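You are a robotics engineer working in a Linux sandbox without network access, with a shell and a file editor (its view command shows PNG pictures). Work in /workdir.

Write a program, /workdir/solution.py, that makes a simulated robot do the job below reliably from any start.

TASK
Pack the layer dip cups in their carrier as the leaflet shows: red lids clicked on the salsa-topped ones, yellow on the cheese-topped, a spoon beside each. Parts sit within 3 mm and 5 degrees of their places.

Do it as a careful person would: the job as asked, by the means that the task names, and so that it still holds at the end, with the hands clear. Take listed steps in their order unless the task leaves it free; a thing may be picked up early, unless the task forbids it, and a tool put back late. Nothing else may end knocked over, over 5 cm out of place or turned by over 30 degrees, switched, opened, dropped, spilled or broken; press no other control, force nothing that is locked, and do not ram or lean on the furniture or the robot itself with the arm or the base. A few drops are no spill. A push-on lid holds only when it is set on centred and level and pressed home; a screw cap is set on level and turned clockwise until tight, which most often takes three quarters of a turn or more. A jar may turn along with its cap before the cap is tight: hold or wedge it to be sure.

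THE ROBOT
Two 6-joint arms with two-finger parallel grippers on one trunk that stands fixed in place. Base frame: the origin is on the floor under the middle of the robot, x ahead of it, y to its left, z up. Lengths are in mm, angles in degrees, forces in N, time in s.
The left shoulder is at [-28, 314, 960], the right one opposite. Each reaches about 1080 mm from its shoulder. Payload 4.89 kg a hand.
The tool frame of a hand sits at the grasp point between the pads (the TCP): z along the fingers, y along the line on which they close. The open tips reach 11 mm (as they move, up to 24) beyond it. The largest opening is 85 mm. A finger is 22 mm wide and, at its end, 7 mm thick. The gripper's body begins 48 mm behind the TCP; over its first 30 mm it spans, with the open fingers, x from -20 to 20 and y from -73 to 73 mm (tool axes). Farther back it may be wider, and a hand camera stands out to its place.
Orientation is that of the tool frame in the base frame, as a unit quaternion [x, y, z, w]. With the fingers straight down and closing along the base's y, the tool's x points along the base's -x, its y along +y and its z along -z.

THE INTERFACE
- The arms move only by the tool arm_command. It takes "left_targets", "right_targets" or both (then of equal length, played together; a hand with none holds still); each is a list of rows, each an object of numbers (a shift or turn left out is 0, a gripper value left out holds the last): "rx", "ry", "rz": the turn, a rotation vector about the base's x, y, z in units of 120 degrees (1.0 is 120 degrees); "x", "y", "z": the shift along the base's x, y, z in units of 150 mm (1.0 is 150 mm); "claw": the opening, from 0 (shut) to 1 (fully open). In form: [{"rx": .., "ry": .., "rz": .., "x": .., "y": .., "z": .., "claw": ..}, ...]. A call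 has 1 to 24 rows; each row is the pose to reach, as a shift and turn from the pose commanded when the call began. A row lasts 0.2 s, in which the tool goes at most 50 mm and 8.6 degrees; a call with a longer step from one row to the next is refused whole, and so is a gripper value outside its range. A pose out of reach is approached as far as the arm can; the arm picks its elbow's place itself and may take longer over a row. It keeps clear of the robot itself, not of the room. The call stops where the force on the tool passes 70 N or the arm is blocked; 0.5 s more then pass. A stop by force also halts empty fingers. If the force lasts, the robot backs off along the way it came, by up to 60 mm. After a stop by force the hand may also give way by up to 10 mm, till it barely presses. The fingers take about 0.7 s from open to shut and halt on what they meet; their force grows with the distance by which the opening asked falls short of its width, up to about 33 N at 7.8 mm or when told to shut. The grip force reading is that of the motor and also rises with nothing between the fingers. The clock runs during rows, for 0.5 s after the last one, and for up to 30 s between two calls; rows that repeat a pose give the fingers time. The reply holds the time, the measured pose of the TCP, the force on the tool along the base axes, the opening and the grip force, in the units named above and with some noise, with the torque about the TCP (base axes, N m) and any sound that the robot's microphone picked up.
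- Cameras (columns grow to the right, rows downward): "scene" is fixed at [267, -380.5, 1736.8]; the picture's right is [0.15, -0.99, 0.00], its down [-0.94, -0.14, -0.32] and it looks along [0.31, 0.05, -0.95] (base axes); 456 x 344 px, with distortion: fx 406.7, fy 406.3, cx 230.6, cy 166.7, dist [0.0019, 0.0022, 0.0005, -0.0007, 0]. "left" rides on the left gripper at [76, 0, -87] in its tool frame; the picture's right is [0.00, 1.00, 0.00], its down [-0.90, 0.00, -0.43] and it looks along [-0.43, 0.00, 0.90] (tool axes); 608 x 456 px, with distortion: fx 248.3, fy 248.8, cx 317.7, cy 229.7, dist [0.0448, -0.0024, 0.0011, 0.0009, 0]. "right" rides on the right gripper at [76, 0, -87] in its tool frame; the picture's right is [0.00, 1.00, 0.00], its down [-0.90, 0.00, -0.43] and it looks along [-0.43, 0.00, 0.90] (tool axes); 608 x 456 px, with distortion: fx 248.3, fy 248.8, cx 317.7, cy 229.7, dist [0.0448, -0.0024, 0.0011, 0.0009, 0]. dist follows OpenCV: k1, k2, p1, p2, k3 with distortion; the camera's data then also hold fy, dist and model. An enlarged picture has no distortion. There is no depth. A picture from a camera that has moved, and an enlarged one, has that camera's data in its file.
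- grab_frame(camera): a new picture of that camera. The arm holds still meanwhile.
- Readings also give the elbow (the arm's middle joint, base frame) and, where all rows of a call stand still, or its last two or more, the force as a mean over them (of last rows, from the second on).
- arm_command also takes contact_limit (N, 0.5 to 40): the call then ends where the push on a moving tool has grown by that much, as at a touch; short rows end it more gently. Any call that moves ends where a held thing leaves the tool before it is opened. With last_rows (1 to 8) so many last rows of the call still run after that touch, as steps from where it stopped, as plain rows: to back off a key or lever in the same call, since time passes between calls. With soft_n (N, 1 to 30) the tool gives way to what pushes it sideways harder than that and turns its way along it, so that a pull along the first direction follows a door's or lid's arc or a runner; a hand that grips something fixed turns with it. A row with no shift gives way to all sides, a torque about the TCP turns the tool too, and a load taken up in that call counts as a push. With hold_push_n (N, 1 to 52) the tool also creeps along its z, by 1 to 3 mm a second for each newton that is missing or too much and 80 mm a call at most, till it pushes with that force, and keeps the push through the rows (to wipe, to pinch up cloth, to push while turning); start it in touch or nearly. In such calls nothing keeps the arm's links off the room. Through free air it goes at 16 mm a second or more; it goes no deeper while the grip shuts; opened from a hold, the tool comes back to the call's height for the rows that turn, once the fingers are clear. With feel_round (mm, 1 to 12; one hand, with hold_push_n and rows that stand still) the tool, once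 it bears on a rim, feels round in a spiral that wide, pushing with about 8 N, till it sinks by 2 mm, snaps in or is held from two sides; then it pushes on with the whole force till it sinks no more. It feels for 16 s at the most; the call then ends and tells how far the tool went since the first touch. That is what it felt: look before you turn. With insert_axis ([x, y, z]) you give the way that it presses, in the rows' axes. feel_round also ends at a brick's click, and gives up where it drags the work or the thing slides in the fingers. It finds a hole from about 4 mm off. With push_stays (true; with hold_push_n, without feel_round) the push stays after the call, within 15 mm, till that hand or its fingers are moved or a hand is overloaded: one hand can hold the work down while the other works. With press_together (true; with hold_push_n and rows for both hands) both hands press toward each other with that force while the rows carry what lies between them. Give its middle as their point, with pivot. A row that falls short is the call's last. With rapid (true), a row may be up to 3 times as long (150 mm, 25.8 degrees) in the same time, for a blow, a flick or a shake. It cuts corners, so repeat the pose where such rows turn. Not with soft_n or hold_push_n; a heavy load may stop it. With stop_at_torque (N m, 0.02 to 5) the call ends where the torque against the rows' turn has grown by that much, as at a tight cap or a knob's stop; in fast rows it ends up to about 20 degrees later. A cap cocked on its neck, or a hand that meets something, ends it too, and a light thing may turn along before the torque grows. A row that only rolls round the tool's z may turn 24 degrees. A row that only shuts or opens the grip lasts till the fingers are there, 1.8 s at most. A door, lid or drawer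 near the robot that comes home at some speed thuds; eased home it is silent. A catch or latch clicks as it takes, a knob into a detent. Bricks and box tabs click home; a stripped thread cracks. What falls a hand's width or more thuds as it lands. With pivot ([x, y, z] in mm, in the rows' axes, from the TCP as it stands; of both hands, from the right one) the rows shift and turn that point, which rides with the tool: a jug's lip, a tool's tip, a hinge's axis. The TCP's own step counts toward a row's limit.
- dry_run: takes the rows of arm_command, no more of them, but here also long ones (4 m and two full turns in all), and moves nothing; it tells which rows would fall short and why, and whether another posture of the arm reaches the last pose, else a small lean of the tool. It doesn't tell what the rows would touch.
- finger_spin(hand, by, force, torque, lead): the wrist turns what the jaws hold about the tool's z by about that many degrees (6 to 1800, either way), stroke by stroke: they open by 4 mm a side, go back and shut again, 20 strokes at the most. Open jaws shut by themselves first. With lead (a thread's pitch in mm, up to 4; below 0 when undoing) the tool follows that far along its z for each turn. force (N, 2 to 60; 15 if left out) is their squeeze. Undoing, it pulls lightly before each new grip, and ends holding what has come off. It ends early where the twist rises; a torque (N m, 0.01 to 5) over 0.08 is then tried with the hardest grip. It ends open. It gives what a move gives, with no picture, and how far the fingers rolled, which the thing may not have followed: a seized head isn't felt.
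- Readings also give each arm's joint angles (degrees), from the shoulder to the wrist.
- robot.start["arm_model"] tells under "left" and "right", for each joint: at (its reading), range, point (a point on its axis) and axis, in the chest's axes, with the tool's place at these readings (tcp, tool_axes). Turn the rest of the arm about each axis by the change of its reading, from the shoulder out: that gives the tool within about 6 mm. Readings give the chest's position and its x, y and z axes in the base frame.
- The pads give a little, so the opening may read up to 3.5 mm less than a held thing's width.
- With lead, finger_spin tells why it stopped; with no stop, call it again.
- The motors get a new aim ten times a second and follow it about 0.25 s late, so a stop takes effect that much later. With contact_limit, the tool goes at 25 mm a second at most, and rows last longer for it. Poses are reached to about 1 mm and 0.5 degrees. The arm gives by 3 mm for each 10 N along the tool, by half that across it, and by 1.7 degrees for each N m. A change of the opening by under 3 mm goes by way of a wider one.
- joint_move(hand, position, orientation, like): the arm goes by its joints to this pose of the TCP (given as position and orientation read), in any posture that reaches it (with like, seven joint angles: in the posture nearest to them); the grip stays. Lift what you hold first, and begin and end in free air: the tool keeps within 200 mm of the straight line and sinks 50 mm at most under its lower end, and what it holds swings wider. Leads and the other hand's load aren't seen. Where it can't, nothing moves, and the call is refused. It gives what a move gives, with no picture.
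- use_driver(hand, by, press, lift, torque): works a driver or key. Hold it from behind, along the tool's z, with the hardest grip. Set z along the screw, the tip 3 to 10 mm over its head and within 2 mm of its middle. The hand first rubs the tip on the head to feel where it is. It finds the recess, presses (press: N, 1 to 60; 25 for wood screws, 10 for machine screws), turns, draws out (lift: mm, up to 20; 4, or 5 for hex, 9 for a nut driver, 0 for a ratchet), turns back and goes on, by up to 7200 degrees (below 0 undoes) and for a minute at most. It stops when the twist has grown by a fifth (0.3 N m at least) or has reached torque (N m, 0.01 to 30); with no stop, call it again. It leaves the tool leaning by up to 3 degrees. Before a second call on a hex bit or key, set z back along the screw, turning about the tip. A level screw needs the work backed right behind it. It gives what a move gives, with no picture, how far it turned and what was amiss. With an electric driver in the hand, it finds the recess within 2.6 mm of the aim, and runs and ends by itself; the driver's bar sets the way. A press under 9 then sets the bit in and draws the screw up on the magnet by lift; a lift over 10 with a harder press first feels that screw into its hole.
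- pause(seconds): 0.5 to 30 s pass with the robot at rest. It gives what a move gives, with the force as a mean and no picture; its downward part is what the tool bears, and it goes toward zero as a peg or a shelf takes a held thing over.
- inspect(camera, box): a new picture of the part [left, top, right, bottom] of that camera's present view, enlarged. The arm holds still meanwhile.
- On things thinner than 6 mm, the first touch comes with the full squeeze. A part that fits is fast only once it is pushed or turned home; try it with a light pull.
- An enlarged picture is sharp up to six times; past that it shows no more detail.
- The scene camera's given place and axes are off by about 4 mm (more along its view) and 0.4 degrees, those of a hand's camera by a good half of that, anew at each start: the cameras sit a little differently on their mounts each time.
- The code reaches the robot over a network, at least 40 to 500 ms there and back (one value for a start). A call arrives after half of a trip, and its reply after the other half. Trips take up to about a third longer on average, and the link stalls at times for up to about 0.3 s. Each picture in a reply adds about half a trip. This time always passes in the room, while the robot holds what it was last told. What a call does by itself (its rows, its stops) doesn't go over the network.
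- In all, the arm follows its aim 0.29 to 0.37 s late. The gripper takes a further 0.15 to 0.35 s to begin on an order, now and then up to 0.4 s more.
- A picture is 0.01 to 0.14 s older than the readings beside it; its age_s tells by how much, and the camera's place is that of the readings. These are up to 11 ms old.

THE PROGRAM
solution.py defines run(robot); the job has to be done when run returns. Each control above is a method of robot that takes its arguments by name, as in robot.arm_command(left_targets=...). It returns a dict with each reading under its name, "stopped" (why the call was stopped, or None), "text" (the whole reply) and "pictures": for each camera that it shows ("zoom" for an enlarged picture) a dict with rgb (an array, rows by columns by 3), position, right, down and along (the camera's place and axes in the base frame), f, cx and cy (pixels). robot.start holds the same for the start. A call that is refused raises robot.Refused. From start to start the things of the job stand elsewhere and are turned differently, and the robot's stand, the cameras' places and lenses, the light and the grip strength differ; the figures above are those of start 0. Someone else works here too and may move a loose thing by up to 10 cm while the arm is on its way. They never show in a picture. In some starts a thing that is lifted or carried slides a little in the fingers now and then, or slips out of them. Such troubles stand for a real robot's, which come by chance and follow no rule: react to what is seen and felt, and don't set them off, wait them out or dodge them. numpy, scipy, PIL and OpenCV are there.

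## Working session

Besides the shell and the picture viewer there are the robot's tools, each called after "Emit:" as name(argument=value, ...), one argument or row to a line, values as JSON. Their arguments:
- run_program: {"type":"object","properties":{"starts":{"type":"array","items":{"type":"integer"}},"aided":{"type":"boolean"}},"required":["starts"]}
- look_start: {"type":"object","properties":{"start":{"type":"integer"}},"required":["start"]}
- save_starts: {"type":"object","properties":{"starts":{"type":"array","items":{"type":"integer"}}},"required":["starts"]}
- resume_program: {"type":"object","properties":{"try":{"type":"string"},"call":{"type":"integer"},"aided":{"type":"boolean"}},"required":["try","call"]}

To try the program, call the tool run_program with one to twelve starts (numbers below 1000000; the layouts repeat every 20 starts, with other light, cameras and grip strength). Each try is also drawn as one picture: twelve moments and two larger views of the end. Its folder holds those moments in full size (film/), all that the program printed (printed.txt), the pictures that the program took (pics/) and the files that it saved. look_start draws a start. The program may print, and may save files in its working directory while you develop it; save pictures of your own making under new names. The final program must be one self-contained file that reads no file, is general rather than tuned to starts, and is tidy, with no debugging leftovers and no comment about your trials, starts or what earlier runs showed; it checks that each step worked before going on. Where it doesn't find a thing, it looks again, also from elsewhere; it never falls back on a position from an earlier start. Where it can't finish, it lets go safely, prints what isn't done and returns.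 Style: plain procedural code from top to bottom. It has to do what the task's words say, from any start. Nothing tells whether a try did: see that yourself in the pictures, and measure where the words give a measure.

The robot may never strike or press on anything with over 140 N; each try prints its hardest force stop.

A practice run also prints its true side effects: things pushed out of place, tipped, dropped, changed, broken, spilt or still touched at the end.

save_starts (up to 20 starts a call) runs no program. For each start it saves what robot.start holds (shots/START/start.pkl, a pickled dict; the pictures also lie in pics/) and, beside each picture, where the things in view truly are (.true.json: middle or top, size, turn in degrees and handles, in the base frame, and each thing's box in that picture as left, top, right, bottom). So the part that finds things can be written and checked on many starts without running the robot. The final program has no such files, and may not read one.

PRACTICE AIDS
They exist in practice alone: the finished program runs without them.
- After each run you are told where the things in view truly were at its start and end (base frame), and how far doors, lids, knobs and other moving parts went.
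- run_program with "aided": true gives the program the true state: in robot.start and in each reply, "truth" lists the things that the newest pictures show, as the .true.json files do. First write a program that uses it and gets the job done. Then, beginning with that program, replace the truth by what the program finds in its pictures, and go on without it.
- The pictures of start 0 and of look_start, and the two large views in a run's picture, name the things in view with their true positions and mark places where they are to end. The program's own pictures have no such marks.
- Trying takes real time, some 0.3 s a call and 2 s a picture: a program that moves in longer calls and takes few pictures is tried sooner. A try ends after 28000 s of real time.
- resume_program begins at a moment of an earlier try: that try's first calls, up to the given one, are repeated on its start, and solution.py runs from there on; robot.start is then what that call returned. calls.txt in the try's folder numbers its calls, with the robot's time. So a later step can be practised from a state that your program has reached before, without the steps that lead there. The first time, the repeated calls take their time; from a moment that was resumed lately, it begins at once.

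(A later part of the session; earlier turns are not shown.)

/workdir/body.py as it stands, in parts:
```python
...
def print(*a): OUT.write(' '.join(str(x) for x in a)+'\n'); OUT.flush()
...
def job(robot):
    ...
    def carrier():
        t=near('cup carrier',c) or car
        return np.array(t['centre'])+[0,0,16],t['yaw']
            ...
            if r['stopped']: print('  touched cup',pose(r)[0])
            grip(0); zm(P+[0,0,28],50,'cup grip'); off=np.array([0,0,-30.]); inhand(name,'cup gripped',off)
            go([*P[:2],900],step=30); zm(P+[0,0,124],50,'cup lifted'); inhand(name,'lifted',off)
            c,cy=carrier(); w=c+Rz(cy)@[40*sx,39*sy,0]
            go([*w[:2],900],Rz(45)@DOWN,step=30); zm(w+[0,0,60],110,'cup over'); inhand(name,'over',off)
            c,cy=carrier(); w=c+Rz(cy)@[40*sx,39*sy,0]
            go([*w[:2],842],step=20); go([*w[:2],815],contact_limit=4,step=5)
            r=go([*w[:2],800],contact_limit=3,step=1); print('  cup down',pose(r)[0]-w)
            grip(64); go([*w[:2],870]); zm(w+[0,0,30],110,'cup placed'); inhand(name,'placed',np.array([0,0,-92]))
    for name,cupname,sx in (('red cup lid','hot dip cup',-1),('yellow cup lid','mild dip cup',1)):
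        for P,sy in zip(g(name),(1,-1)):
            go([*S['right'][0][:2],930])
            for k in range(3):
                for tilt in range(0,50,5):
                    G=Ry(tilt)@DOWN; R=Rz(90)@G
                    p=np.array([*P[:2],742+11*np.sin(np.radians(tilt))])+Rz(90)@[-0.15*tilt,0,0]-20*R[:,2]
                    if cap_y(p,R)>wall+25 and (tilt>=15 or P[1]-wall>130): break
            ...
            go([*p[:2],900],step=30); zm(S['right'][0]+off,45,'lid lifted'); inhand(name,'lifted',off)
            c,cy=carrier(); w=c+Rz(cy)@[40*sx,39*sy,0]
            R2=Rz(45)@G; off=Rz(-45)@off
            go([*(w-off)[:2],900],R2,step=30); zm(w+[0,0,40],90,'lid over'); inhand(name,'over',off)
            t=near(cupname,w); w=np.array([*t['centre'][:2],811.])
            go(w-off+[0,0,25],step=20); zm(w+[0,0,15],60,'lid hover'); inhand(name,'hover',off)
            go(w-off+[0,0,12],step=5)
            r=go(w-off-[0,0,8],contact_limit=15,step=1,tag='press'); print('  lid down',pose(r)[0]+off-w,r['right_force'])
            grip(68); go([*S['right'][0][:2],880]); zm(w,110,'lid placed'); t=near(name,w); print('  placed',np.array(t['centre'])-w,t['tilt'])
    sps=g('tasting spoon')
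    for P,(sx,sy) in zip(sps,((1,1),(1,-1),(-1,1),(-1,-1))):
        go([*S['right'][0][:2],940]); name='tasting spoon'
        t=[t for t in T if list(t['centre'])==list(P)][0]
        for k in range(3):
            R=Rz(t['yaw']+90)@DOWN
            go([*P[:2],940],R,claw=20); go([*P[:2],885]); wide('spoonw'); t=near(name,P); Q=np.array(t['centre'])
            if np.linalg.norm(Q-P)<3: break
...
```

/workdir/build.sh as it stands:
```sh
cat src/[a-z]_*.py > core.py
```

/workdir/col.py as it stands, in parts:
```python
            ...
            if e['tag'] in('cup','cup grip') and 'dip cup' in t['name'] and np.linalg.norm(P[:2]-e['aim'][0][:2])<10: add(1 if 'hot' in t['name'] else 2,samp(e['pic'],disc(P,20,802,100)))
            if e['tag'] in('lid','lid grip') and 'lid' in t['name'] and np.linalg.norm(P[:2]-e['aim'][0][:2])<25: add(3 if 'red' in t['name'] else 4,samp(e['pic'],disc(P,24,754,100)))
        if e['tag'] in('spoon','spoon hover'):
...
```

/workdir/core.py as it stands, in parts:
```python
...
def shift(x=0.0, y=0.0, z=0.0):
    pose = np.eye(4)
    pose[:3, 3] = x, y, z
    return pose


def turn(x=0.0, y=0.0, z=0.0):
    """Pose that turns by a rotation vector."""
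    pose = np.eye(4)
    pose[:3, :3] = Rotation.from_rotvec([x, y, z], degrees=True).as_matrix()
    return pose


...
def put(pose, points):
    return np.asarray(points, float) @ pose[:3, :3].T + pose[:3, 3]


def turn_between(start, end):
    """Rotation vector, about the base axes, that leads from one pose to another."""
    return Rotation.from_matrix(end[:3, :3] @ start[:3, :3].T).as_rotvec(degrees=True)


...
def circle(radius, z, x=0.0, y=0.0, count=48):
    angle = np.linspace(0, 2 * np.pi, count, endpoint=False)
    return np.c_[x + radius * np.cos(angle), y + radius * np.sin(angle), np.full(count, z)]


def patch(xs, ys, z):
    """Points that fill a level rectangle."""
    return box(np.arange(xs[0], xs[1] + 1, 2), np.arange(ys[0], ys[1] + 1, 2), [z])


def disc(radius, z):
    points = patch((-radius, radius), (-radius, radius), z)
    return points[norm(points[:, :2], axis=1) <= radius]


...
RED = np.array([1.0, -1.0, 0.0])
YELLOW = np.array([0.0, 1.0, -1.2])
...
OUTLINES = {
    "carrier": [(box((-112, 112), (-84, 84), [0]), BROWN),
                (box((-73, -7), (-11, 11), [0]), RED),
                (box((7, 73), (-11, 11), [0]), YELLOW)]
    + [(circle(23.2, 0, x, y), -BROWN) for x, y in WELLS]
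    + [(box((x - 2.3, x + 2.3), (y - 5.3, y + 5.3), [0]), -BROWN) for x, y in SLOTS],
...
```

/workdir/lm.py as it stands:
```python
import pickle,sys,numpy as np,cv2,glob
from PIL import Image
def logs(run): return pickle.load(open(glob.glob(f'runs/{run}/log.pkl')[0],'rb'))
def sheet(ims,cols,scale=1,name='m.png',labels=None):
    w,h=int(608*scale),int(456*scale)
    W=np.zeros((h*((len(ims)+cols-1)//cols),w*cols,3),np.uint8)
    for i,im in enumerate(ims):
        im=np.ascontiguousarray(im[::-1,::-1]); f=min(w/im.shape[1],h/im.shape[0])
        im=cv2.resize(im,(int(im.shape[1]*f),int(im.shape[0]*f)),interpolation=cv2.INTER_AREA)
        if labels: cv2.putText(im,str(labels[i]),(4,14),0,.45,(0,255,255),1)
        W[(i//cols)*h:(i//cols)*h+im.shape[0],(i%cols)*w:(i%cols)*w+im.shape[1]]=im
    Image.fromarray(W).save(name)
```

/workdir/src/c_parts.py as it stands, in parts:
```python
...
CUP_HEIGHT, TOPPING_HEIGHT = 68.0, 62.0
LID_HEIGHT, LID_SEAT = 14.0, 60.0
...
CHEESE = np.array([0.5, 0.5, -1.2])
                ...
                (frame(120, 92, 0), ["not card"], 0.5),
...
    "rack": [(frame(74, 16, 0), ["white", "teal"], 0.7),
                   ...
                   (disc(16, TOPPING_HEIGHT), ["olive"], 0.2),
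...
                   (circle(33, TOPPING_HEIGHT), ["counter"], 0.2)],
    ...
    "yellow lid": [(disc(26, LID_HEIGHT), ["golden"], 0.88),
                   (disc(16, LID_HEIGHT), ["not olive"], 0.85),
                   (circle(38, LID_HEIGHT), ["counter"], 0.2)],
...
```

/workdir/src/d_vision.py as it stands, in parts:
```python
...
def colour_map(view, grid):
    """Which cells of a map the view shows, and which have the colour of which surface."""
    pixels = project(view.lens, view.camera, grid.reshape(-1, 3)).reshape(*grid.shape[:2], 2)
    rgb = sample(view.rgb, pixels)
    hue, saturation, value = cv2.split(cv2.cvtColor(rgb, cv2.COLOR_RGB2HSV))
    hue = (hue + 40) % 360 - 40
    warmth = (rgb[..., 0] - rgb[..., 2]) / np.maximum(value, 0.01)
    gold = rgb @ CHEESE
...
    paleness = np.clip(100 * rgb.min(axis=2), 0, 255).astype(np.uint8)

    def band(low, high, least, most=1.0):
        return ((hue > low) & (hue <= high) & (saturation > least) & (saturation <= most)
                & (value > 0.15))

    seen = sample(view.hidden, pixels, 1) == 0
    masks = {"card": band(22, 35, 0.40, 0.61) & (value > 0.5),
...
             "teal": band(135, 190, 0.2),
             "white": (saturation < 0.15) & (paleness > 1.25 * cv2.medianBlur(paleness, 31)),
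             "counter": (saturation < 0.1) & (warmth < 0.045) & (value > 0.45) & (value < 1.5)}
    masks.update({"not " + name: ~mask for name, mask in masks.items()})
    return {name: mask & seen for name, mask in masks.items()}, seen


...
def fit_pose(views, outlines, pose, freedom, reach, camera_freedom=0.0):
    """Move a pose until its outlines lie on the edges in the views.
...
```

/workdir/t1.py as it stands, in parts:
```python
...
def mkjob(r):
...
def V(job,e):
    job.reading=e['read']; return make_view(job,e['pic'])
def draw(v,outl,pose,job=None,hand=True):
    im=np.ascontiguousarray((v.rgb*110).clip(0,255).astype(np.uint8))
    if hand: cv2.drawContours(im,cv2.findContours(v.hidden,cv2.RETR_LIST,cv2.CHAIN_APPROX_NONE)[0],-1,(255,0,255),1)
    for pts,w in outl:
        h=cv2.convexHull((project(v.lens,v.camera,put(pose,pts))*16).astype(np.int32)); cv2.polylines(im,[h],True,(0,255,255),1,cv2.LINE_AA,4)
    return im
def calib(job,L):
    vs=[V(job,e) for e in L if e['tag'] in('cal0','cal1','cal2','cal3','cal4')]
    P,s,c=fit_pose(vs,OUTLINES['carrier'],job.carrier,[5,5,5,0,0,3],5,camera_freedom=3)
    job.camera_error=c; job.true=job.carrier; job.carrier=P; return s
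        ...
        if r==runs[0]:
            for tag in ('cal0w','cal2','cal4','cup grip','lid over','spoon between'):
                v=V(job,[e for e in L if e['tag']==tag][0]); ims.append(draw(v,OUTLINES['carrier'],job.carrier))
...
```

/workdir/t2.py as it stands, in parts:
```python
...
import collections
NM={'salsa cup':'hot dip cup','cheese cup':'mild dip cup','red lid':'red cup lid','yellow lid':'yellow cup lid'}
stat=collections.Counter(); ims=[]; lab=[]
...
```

View /workdir/m.png

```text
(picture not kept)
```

```bash
cd /workdir && python - <<'EOF'
s=open('src/d_vision.py').read()
s=s.replace('''    gold = rgb @ CHEESE
''','''    gold = rgb @ CHEESE
    gold_around = cv2.morphologyEx(gold, cv2.MORPH_CLOSE, np.ones((7, 7)))
''')
s=s.replace('''             "red": band(-12, 16, 0.42),
             "golden": band(28, 52, 0.56),
             "pepper": band(20, 100, 0.40),
             "olive": gold < 0.7 * cv2.morphologyEx(gold, cv2.MORPH_CLOSE, np.ones((7, 7))),
''','''             "red": band(-15, 16, 0.22),
             "golden": band(27, 54, 0.33),
             "pepper": band(20, 110, 0.2),
             "olive": (gold < 0.65 * gold_around) & (gold_around > 0.15),
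''')
open('src/d_vision.py','w').write(s)
s=open('src/c_parts.py').read()
s=s.replace('''                (patch((-70, -10), (-8, 8), 0), ["red"], 0.0),
                (patch((10, 70), (-8, 8), 0), ["golden"], 0.0)],''','''                (patch((-70, -10), (-8, 8), 0), ["red"], 0.0)],''')
s=s.replace('''(circle(21, TOPPING_HEIGHT), ["golden"], 0.5),''','''(circle(21, TOPPING_HEIGHT), ["golden"], 0.65),''')
s=s.replace('''(disc(18, LID_HEIGHT), ["not olive"], 0.9)''','''(disc(16, LID_HEIGHT), ["not olive"], 0.85)''')
open('src/c_parts.py','w').write(s)
EOF
sh build.sh; python t2.py
```

```text
      false 007_start0 3 cal1w yellow lid [ 695. -127.] 464
      false 007_start0 11 cupw yellow lid [ 533. -127.] 448
      false 007_start15 11 cupw salsa cup [641. -58.] 98
      false 007_start9 0 survey yellow lid [ 632. -133.] 395
      false 007_start9 3 cal1w red lid [ 713. -598.] 26
      false 007_start9 3 cal1w yellow lid [650. -94.] 437
      false 008_start1 0 survey yellow lid [560. -79.] 325
      false 008_start1 0 survey yellow lid [ 734. -121.] 327
      false 008_start1 1 cal0w salsa cup [503. -55.] 40
      false 008_start1 3 cal1w salsa cup [ 779. -130.] 40
      false 008_start1 3 cal1w yellow lid [ 830. -535.] 26
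      false 008_start13 0 survey yellow lid [590. -37.] 414
      false 008_start13 0 survey yellow lid [473.  -7.] 480
      false 008_start13 11 cupw yellow lid [929.  32.] 538
      false 008_start16 3 cal1w yellow lid [758. -34.] 452
      false 008_start16 5 cal2w salsa cup [ 926. -445.] 413
      false 008_start17 0 survey yellow lid [ 533. -109.] 402
      false 008_start17 1 cal0w red lid [452.  23.] 439
      false 008_start17 3 cal1w yellow lid [749. -28.] 448
      false 008_start18 0 survey yellow lid [614. -40.] 377
      false 008_start18 0 survey yellow lid [482. -91.] 304
      false 008_start18 3 cal1w salsa cup [602. -70.] 95
      false 008_start18 17 cupw salsa cup [593. -58.] 168
      false 008_start19 0 survey yellow lid [470. -28.] 413
      false 008_start19 3 cal1w salsa cup [362. -52.] 93
      false 008_start19 3 cal1w salsa cup [ 425. -409.] 389
      false 008_start19 3 cal1w yellow lid [509. -13.] 449
      false 008_start19 35 lidw salsa cup [ 473. -463.] 246
      false 008_start19 49 lidw cheese cup [ 233. -379.] 208
      false 008_start2 0 survey red lid [ 440. -160.] 295
      false 008_start2 0 survey red lid [440. -19.] 429
      false 008_start2 0 survey red lid [ 407. -103.] 360
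      false 008_start2 3 cal1w salsa cup [ 776. -157.] 40
      false 008_start2 17 cupw salsa cup [ 698. -175.] 174
      false 008_start2 17 cupw yellow lid [ 761. -151.] 428
      false 008_start4 17 cupw yellow lid [683. -58.] 434
      false 008_start7 1 cal0w red lid [299. -73.] 442
      false 008_start7 3 cal1w salsa cup [ 467. -160.] 79
      false 008_start7 11 cupw yellow lid [908. -16.] 502
      false 008_start8 3 cal1w yellow lid [ 662. -115.] 378
('cheese cup', 'false') 1
('cheese cup', 'miss') 3
('cheese cup', 'ok') 108
('red lid', 'false') 6
('red lid', 'ok') 93
('salsa cup', 'false') 12
('salsa cup', 'miss') 3
('salsa cup', 'ok') 67
('yellow lid', 'false') 21
('yellow lid', 'miss') 1
('yellow lid', 'ok') 101
```

View /workdir/m.png

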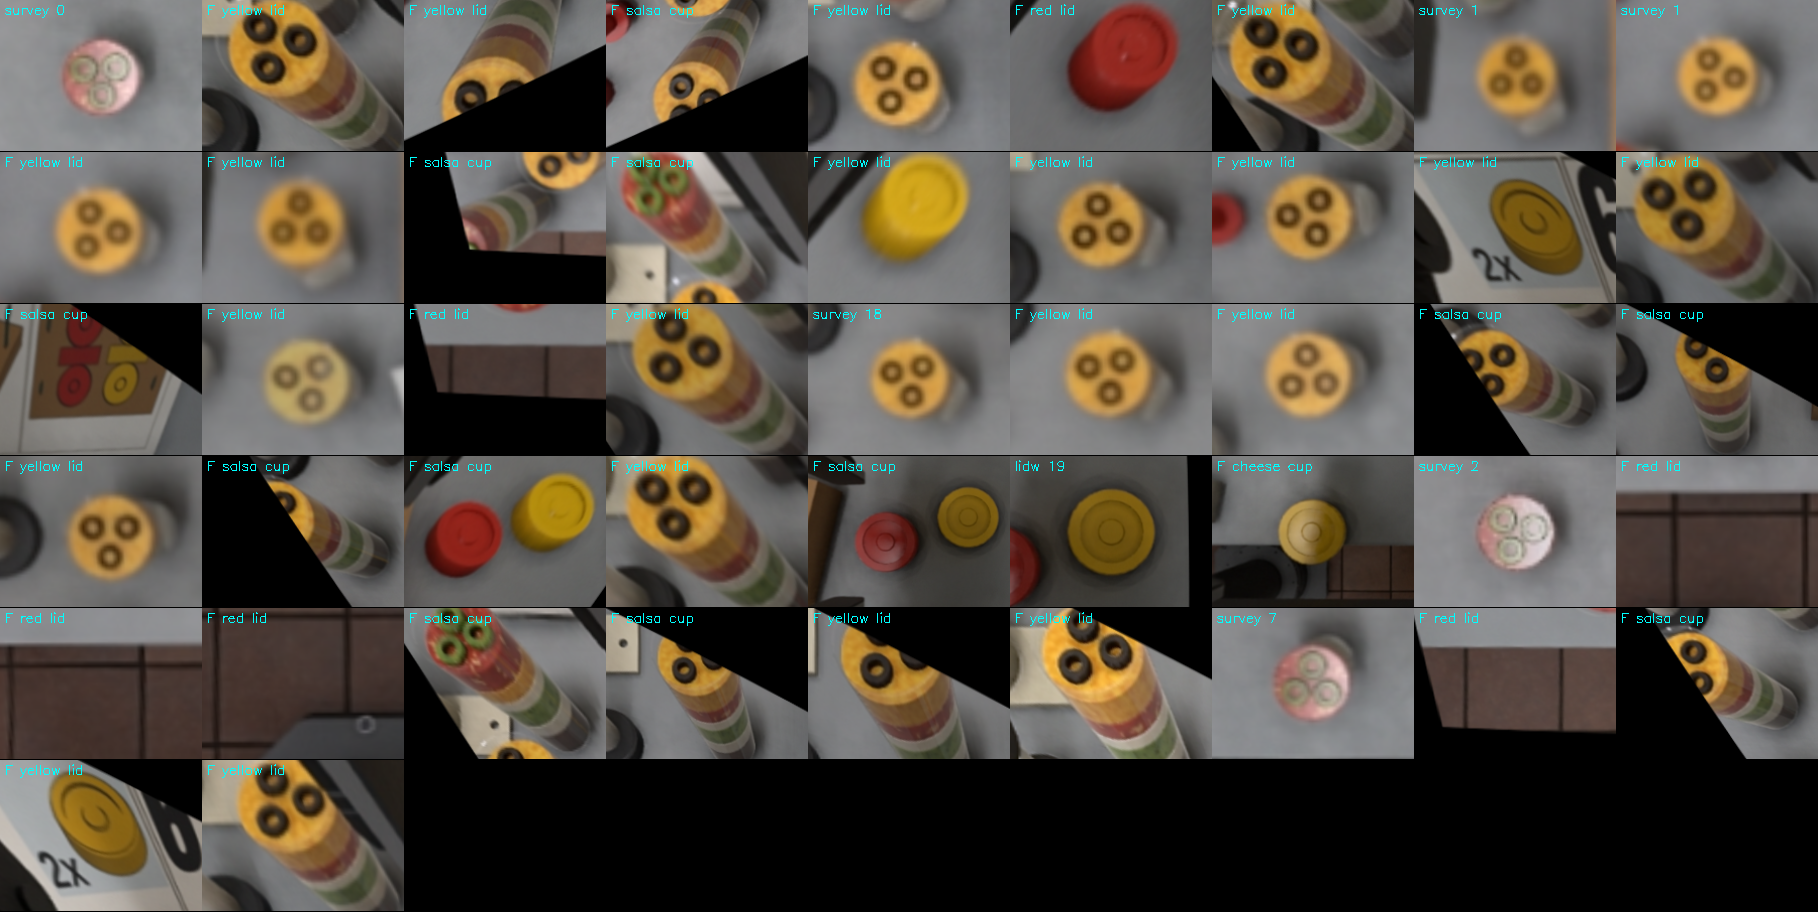

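```bash
cd /workdir && cat > t4.py <<'EOF'
from t1 import *
import collections
NM={'salsa cup':'hot dip cup','cheese cup':'mild dip cup','red lid':'red cup lid','yellow lid':'yellow cup lid'}
acc=collections.defaultdict(list); ims=[];lab=[]
rng=np.random.default_rng(0)
def mid(P,k): return put(P,[0,0,34 if 'cup' in k else 7])
for r in runs:
    job,L=mkjob(r); calib(job,L); dz=job.carrier[2,3]-772; off=job.carrier[:3,3]-job.true[:3,3]
    n={'cupw':-1,'lidw':-1}
    for i,e in enumerate(L):
        tag=e['tag']
        if tag in('cup','lid'): n[tag+'w']+=1
        if tag.split()[0] not in('cup','lid'): continue
        base=tag.split()[0]; k=[['salsa cup','cheese cup'],['red lid','yellow lid']][base=='lid'][n[base+'w']//2]
        v=V(job,e); H=34 if base=='cup' else 7
        ts=[t for t in e['truth'] if t['name']==NM[k]]
        if not ts: continue
        t=min(ts,key=lambda t:norm(np.array(t['centre'][:2])-v.tool[:2,3])); c=np.array(t['centre'])
        if norm(c[:2]-v.tool[:2,3])>30: continue
        P0=shift(*c)@shift(z=-H)
        if tag in('cup','lid','cup placed','lid placed'):
            P,s,_=fit_pose([v],OUTLINES[k],shift(*rng.uniform(-3,3,2),dz)@P0,[4,4,0,0,0,0] if tag in('cup','lid') else [4,4,3,2,2,0],6)
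        else:
            if c[2]<800 and tag not in('cup grip','lid grip'): continue
            v.hidden[:]=0
            P,s,_=fit_pose([v],OUTLINES[k],shift(*rng.uniform(-3,3,3))@P0,[4,4,4,4,4,0],6)
        top=put(P,[0,0,62 if base=='cup' else 14])-put(P0,[0,0,62 if base=='cup' else 14])
        d=v.tool[:3,:3].T@top; ti=v.tool[:3,:3].T@turn_between(P0,P)
        acc[tag,k].append([*d,ti[0],ti[1],t['tilt'],s])
        if (s<.5 or norm(top)>3) and len(ims)<12: ims.append(draw(v,OUTLINES[k],P)); lab.append(f"{r} {tag} {s:.2f} {d} {t['tilt']}")
for k in sorted(acc):
    a=np.array(acc[k]); print(k,len(a),'med',np.median(a,0),'sd',a[:,:5].std(0),'minsup',a[:,6].min().round(2))
sheet(ims,3,labels=lab)
EOF
python t4.py
```

```text
('cup', 'cheese cup') 26 med [-1.2   0.3  -0.06  0.    0.    0.    0.53] sd [0.47 0.38 0.45 0.   0.  ] minsup 0.48
('cup', 'salsa cup') 26 med [-1.23  0.16 -0.06  0.    0.    0.    0.54] sd [0.42 0.47 0.45 0.   0.  ] minsup 0.48
('cup grip', 'cheese cup') 26 med [-1.9   0.15 -0.82 -0.08  2.76  0.    0.82] sd [0.39 0.45 0.45 0.14 0.13] minsup 0.79
('cup grip', 'salsa cup') 26 med [-1.61  0.38 -1.07 -0.14  2.91  0.    0.82] sd [1.96 0.26 1.05 0.4  2.03] minsup 0.46
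('cup lifted', 'cheese cup') 25 med [-1.93  0.31 -1.   -0.09  2.8   0.    0.83] sd [1.18 0.46 0.56 0.37 1.68] minsup 0.78
('cup lifted', 'salsa cup') 25 med [-1.64  0.42 -1.11 -0.06  2.89  0.    0.83] sd [1.37 0.44 0.88 0.21 1.42] minsup 0.44
('cup over', 'cheese cup') 25 med [-1.9   0.3  -0.89 -0.01  2.76  0.    0.79] sd [0.84 0.48 0.75 0.7  0.94] minsup 0.5
('cup over', 'salsa cup') 25 med [-1.88  0.16 -0.54 -0.14  2.74  0.    0.79] sd [0.39 0.43 0.7  0.56 0.44] minsup 0.67
('cup placed', 'cheese cup') 25 med [-0.15  0.39 -1.62  0.13 -0.11  0.    0.92] sd [0.74 0.72 0.97 0.31 0.46] minsup 0.17
('cup placed', 'salsa cup') 25 med [-1.37  0.42  0.02  0.05  0.94  0.    0.69] sd [0.51 0.53 0.67 0.25 0.36] minsup 0.52
('lid', 'red lid') 26 med [-0.21  0.2  -0.03  0.    0.    0.    0.51] sd [0.44 0.36 0.49 0.   0.  ] minsup 0.47
('lid', 'yellow lid') 25 med [-0.24  0.26 -0.18  0.    0.    0.    0.49] sd [0.41 0.48 0.53 0.   0.  ] minsup 0.41
('lid grip', 'red lid') 26 med [-1.1   0.5   2.12 -0.04 -0.8   0.    0.85] sd [0.44 0.59 0.64 1.37 0.81] minsup 0.76
('lid grip', 'yellow lid') 25 med [-0.96  0.53  2.55  0.01 -1.01  0.    0.87] sd [0.48 0.4  0.54 0.47 1.02] minsup 0.8
('lid hover', 'red lid') 26 med [-1.3   0.42  2.59  0.63 -1.21  0.    0.78] sd [0.56 0.54 0.97 1.2  0.9 ] minsup 0.47
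('lid hover', 'yellow lid') 24 med [-1.09  0.42  2.41 -0.12 -1.02  0.    0.8 ] sd [0.63 0.39 0.79 1.03 0.69] minsup 0.59
('lid lifted', 'red lid') 26 med [-1.21  0.32  2.44  0.03 -0.86  0.    0.79] sd [0.35 0.52 0.71 1.86 0.83] minsup 0.6
('lid lifted', 'yellow lid') 24 med [-1.14  0.29  2.43 -0.17 -0.82  0.    0.8 ] sd [0.4  0.38 0.7  0.58 0.69] minsup 0.74
('lid over', 'red lid') 26 med [-1.18  0.31  2.34 -0.19  0.25  0.    0.69] sd [0.71 0.57 1.5  1.48 1.68] minsup 0.45
('lid over', 'yellow lid') 24 med [-1.37  0.3   2.81 -0.13 -1.37  0.    0.76] sd [0.45 0.48 0.69 0.83 2.18] minsup 0.64
('lid placed', 'red lid') 26 med [-1.17  0.34  2.71  0.17  0.29  0.    0.96] sd [0.92 0.5  0.94 0.23 0.37] minsup 0.42
('lid placed', 'yellow lid') 24 med [-1.28  0.34  2.93  0.08  0.21  0.    0.96] sd [0.69 0.4  0.63 0.14 0.32] minsup 0.13
```

View /workdir/m.png

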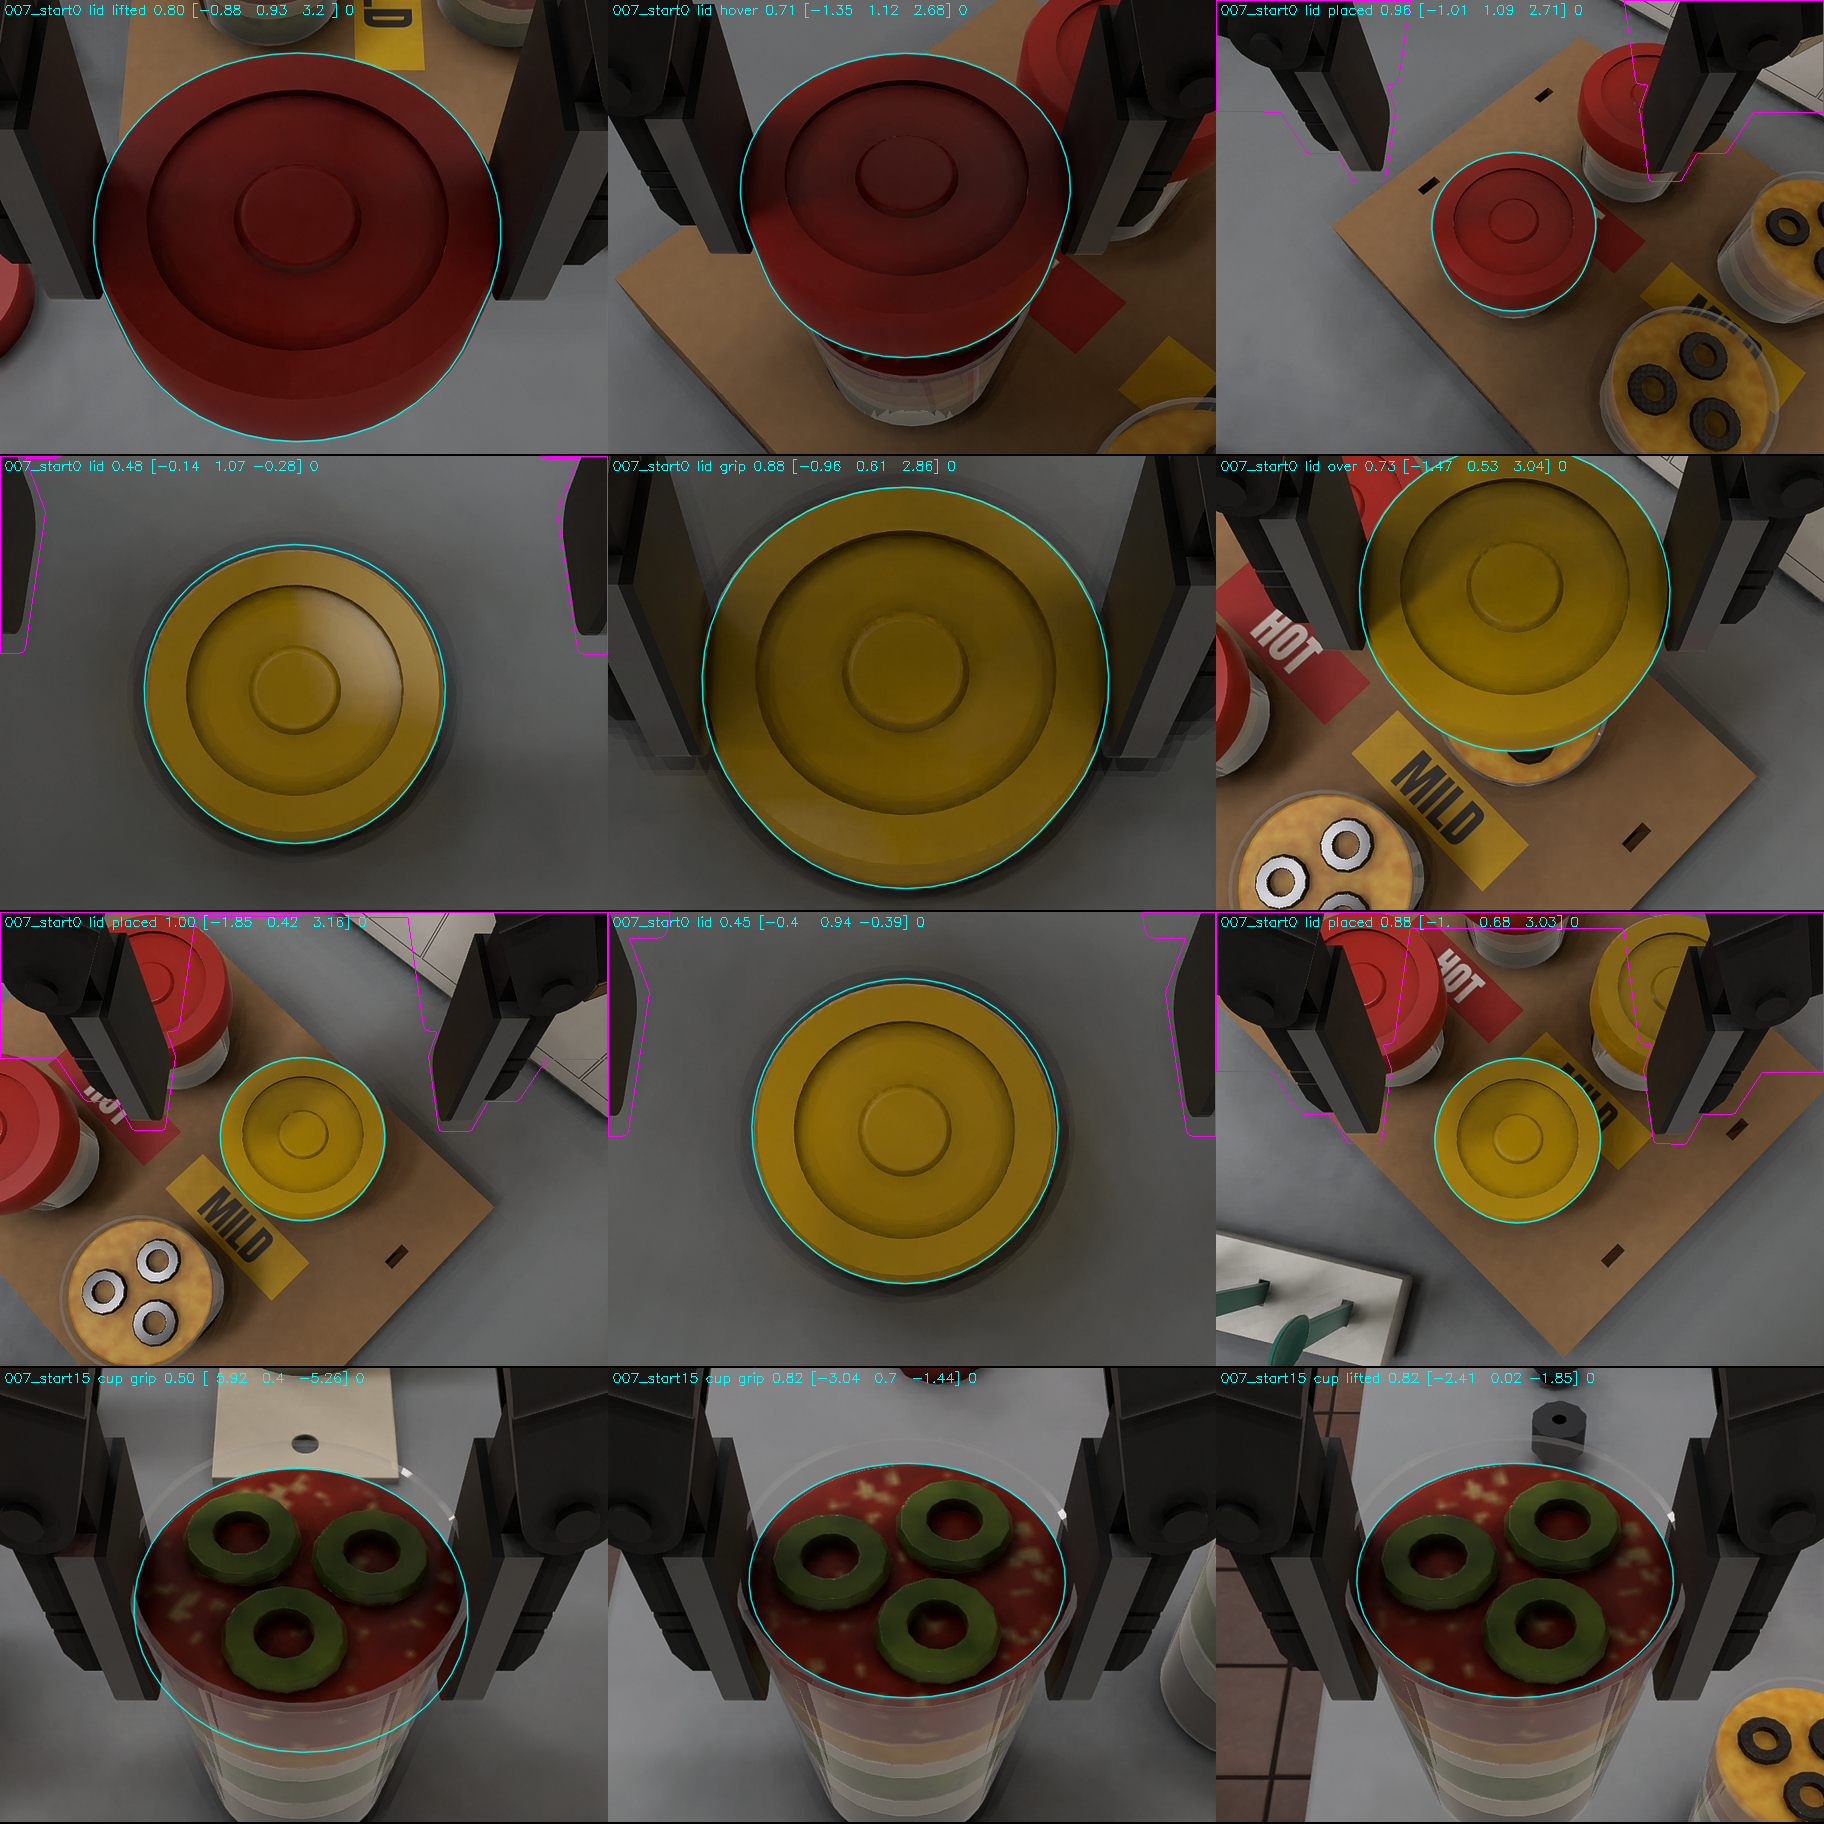

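```bash
cd /workdir && cat > t5.py <<'EOF'
from t1 import *
import collections,itertools,os
NM={'salsa cup':'hot dip cup','cheese cup':'mild dip cup','red lid':'red cup lid','yellow lid':'yellow cup lid'}
def load():
    D=[]
    for r in runs:
        job,L=mkjob(r); calib(job,L); n={'cup':-1,'lid':-1}
        for i,e in enumerate(L):
            tag=e['tag']
            if tag in n: n[tag]+=1
            base=tag.split()[0]
            if base not in n: continue
            k=[['salsa cup','cheese cup'],['red lid','yellow lid']][base=='lid'][n[base]//2]
            v=V(job,e); H=34 if base=='cup' else 7
            ts=[t for t in e['truth'] if t['name']==NM[k]]
            if not ts: continue
            t=min(ts,key=lambda t:norm(np.array(t['centre'][:2])-v.tool[:2,3])); c=np.array(t['centre'])
            if norm(c[:2]-v.tool[:2,3])>30 or t['tilt']>0: continue
            held=tag.split()[-1] in('grip','lifted','over','hover')
            if held and c[2]<800 and 'grip' not in tag: continue
            if held: v.hidden[:]=0
            P0=shift(*c)@shift(z=-H); d=v.camera[:3,3]-c; P0=P0@turn(z=np.degrees(np.arctan2(d[1],d[0])))
            D.append((r,tag,k,v,P0,held))
    return D
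def test(D,outl,H,noise=0,tags=None,show=False):
    acc=collections.defaultdict(list); rng=np.random.default_rng(0); ims=[];lab=[]
    for r,tag,k,v,P0,held in D:
        if k not in outl or (tags and tag not in tags): continue
        P,s,_=fit_pose([v],outl[k],shift(*rng.uniform(-noise,noise,3))@P0,[4,4,4,4,4,0],6 if noise else 3)
        d=(inv(P0)@P@shift(z=H))[:3,3]-[0,0,H]; ti=turn_between(np.eye(4),inv(P0)@P)
        acc[tag].append([*d,ti[0],ti[1],s])
        if show and (norm(d)>2.5 or norm(ti)>2.5 or s<.5): ims.append(draw(v,outl[k],P)); lab.append(f"{r} {tag} {s:.2f} {d} {ti[:2]}")
    for k in sorted(acc):
        a=np.array(acc[k]); print('  ',k.ljust(11),'med',np.median(a,0),'sd',a[:,:5].std(0),'minsup',a[:,5].min().round(2))
    if ims: print(len(ims)); sheet(ims[:12],3,labels=lab)
def cupo(rt,rr,zt=62,zr=68,w=(0.25,0,-1)):
    a,b=circle(rt,zt),circle(rr,zr); return [(np.r_[a[a[:,0]<1],b[b[:,0]>-1]],np.array(w,float))]
if __name__=='__main__':
    D=load()
    for p in [(24.7,25),(24.3,24.8),(24.7,24.4)]:
        print(p); o=cupo(*p); test(D,{'salsa cup':o,'cheese cup':o},62,tags=('cup','cup grip','cup placed'))
    for p in [(29,12,27.5),(29,10,28),(28.7,12,27.5)]:
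        print(p); pts=np.r_[circle(p[0],0),circle(p[0],p[1]),circle(p[2],14)]
        test(D,{'red lid':[(pts,RED)],'yellow lid':[(pts,YELLOW)]},14,tags=('lid','lid grip','lid placed'))
EOF
python t5.py; python -c "
from lm import *
L=logs('007_start0'); es=[e for e in L if e['tag'] in('lid','lid lifted')]
im=[(np.clip(e['pic']['rgb']*1.8,0,255)).astype(np.uint8) for e in es[:4]]
sheet(im,2,1.4)"
```

```text
(24.7, 25)
   cup         med [ 0.29 -0.24  1.55  0.02  1.14  0.82] sd [0.36 0.43 0.45 0.12 0.1 ] minsup 0.74
   cup grip    med [-0.02 -0.27  0.73 -0.02  1.62  0.84] sd [0.37 0.39 0.47 0.21 0.12] minsup 0.73
   cup placed  med [ 0.28 -0.41  1.39  0.06  0.92  0.87] sd [0.42 0.44 0.41 0.14 0.16] minsup 0.85
(24.3, 24.8)
   cup         med [ 0.85 -0.24  2.76  0.02  1.55  0.81] sd [0.36 0.42 0.45 0.14 0.1 ] minsup 0.71
   cup grip    med [ 0.59 -0.27  1.55 -0.03  1.87  0.82] sd [0.37 0.38 0.47 0.23 0.13] minsup 0.71
   cup placed  med [ 0.74 -0.4   2.46  0.11  1.45  0.86] sd [0.42 0.43 0.41 0.18 0.15] minsup 0.8
(24.7, 24.4)
   cup         med [ 1.43 -0.23  3.06 -0.03  1.38  0.84] sd [0.35 0.43 0.44 0.1  0.12] minsup 0.78
   cup grip    med [ 1.61 -0.26  2.32 -0.02  1.35  0.87] sd [0.37 0.38 0.48 0.14 0.13] minsup 0.83
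   cup placed  med [ 1.36 -0.43  2.8   0.02  1.31  0.94] sd [0.44 0.44 0.46 0.13 0.12] minsup 0.9
(29, 12, 27.5)
   lid         med [-0.28 -0.12 -0.58 -0.32  0.66  1.  ] sd [0.47 0.42 0.58 0.38 0.67] minsup 1.0
   lid grip    med [-0.16 -0.39 -0.23 -0.14  0.96  0.87] sd [0.46 0.52 0.54 1.18 0.62] minsup 0.76
   lid placed  med [-0.41 -0.34 -1.12  0.19  0.16  0.96] sd [0.52 0.46 0.61 0.34 0.38] minsup 0.6
(29, 10, 28)
   lid         med [-0.45 -0.17  0.53 -0.3  -1.75  1.  ] sd [0.54 0.42 0.7  0.47 1.62] minsup 0.95
   lid grip    med [-0.33 -0.3  -0.22 -0.16 -0.03  0.88] sd [0.5  0.42 0.75 0.35 0.7 ] minsup 0.76
   lid placed  med [-0.48 -0.39 -0.18  0.13 -0.82  0.94] sd [0.66 0.45 0.66 0.31 0.75] minsup 0.53
(28.7, 12, 27.5)
   lid         med [ 0.18 -0.12  1.14 -0.34  0.54  1.  ] sd [0.5  0.42 0.59 0.37 0.62] minsup 1.0
   lid grip    med [ 0.34 -0.34  0.84 -0.11  0.34  0.87] sd [0.47 0.52 0.51 1.18 0.75] minsup 0.76
   lid placed  med [ 0.13 -0.34  0.37  0.17  0.21  0.96] sd [0.48 0.46 0.54 0.32 0.33] minsup 0.6
```

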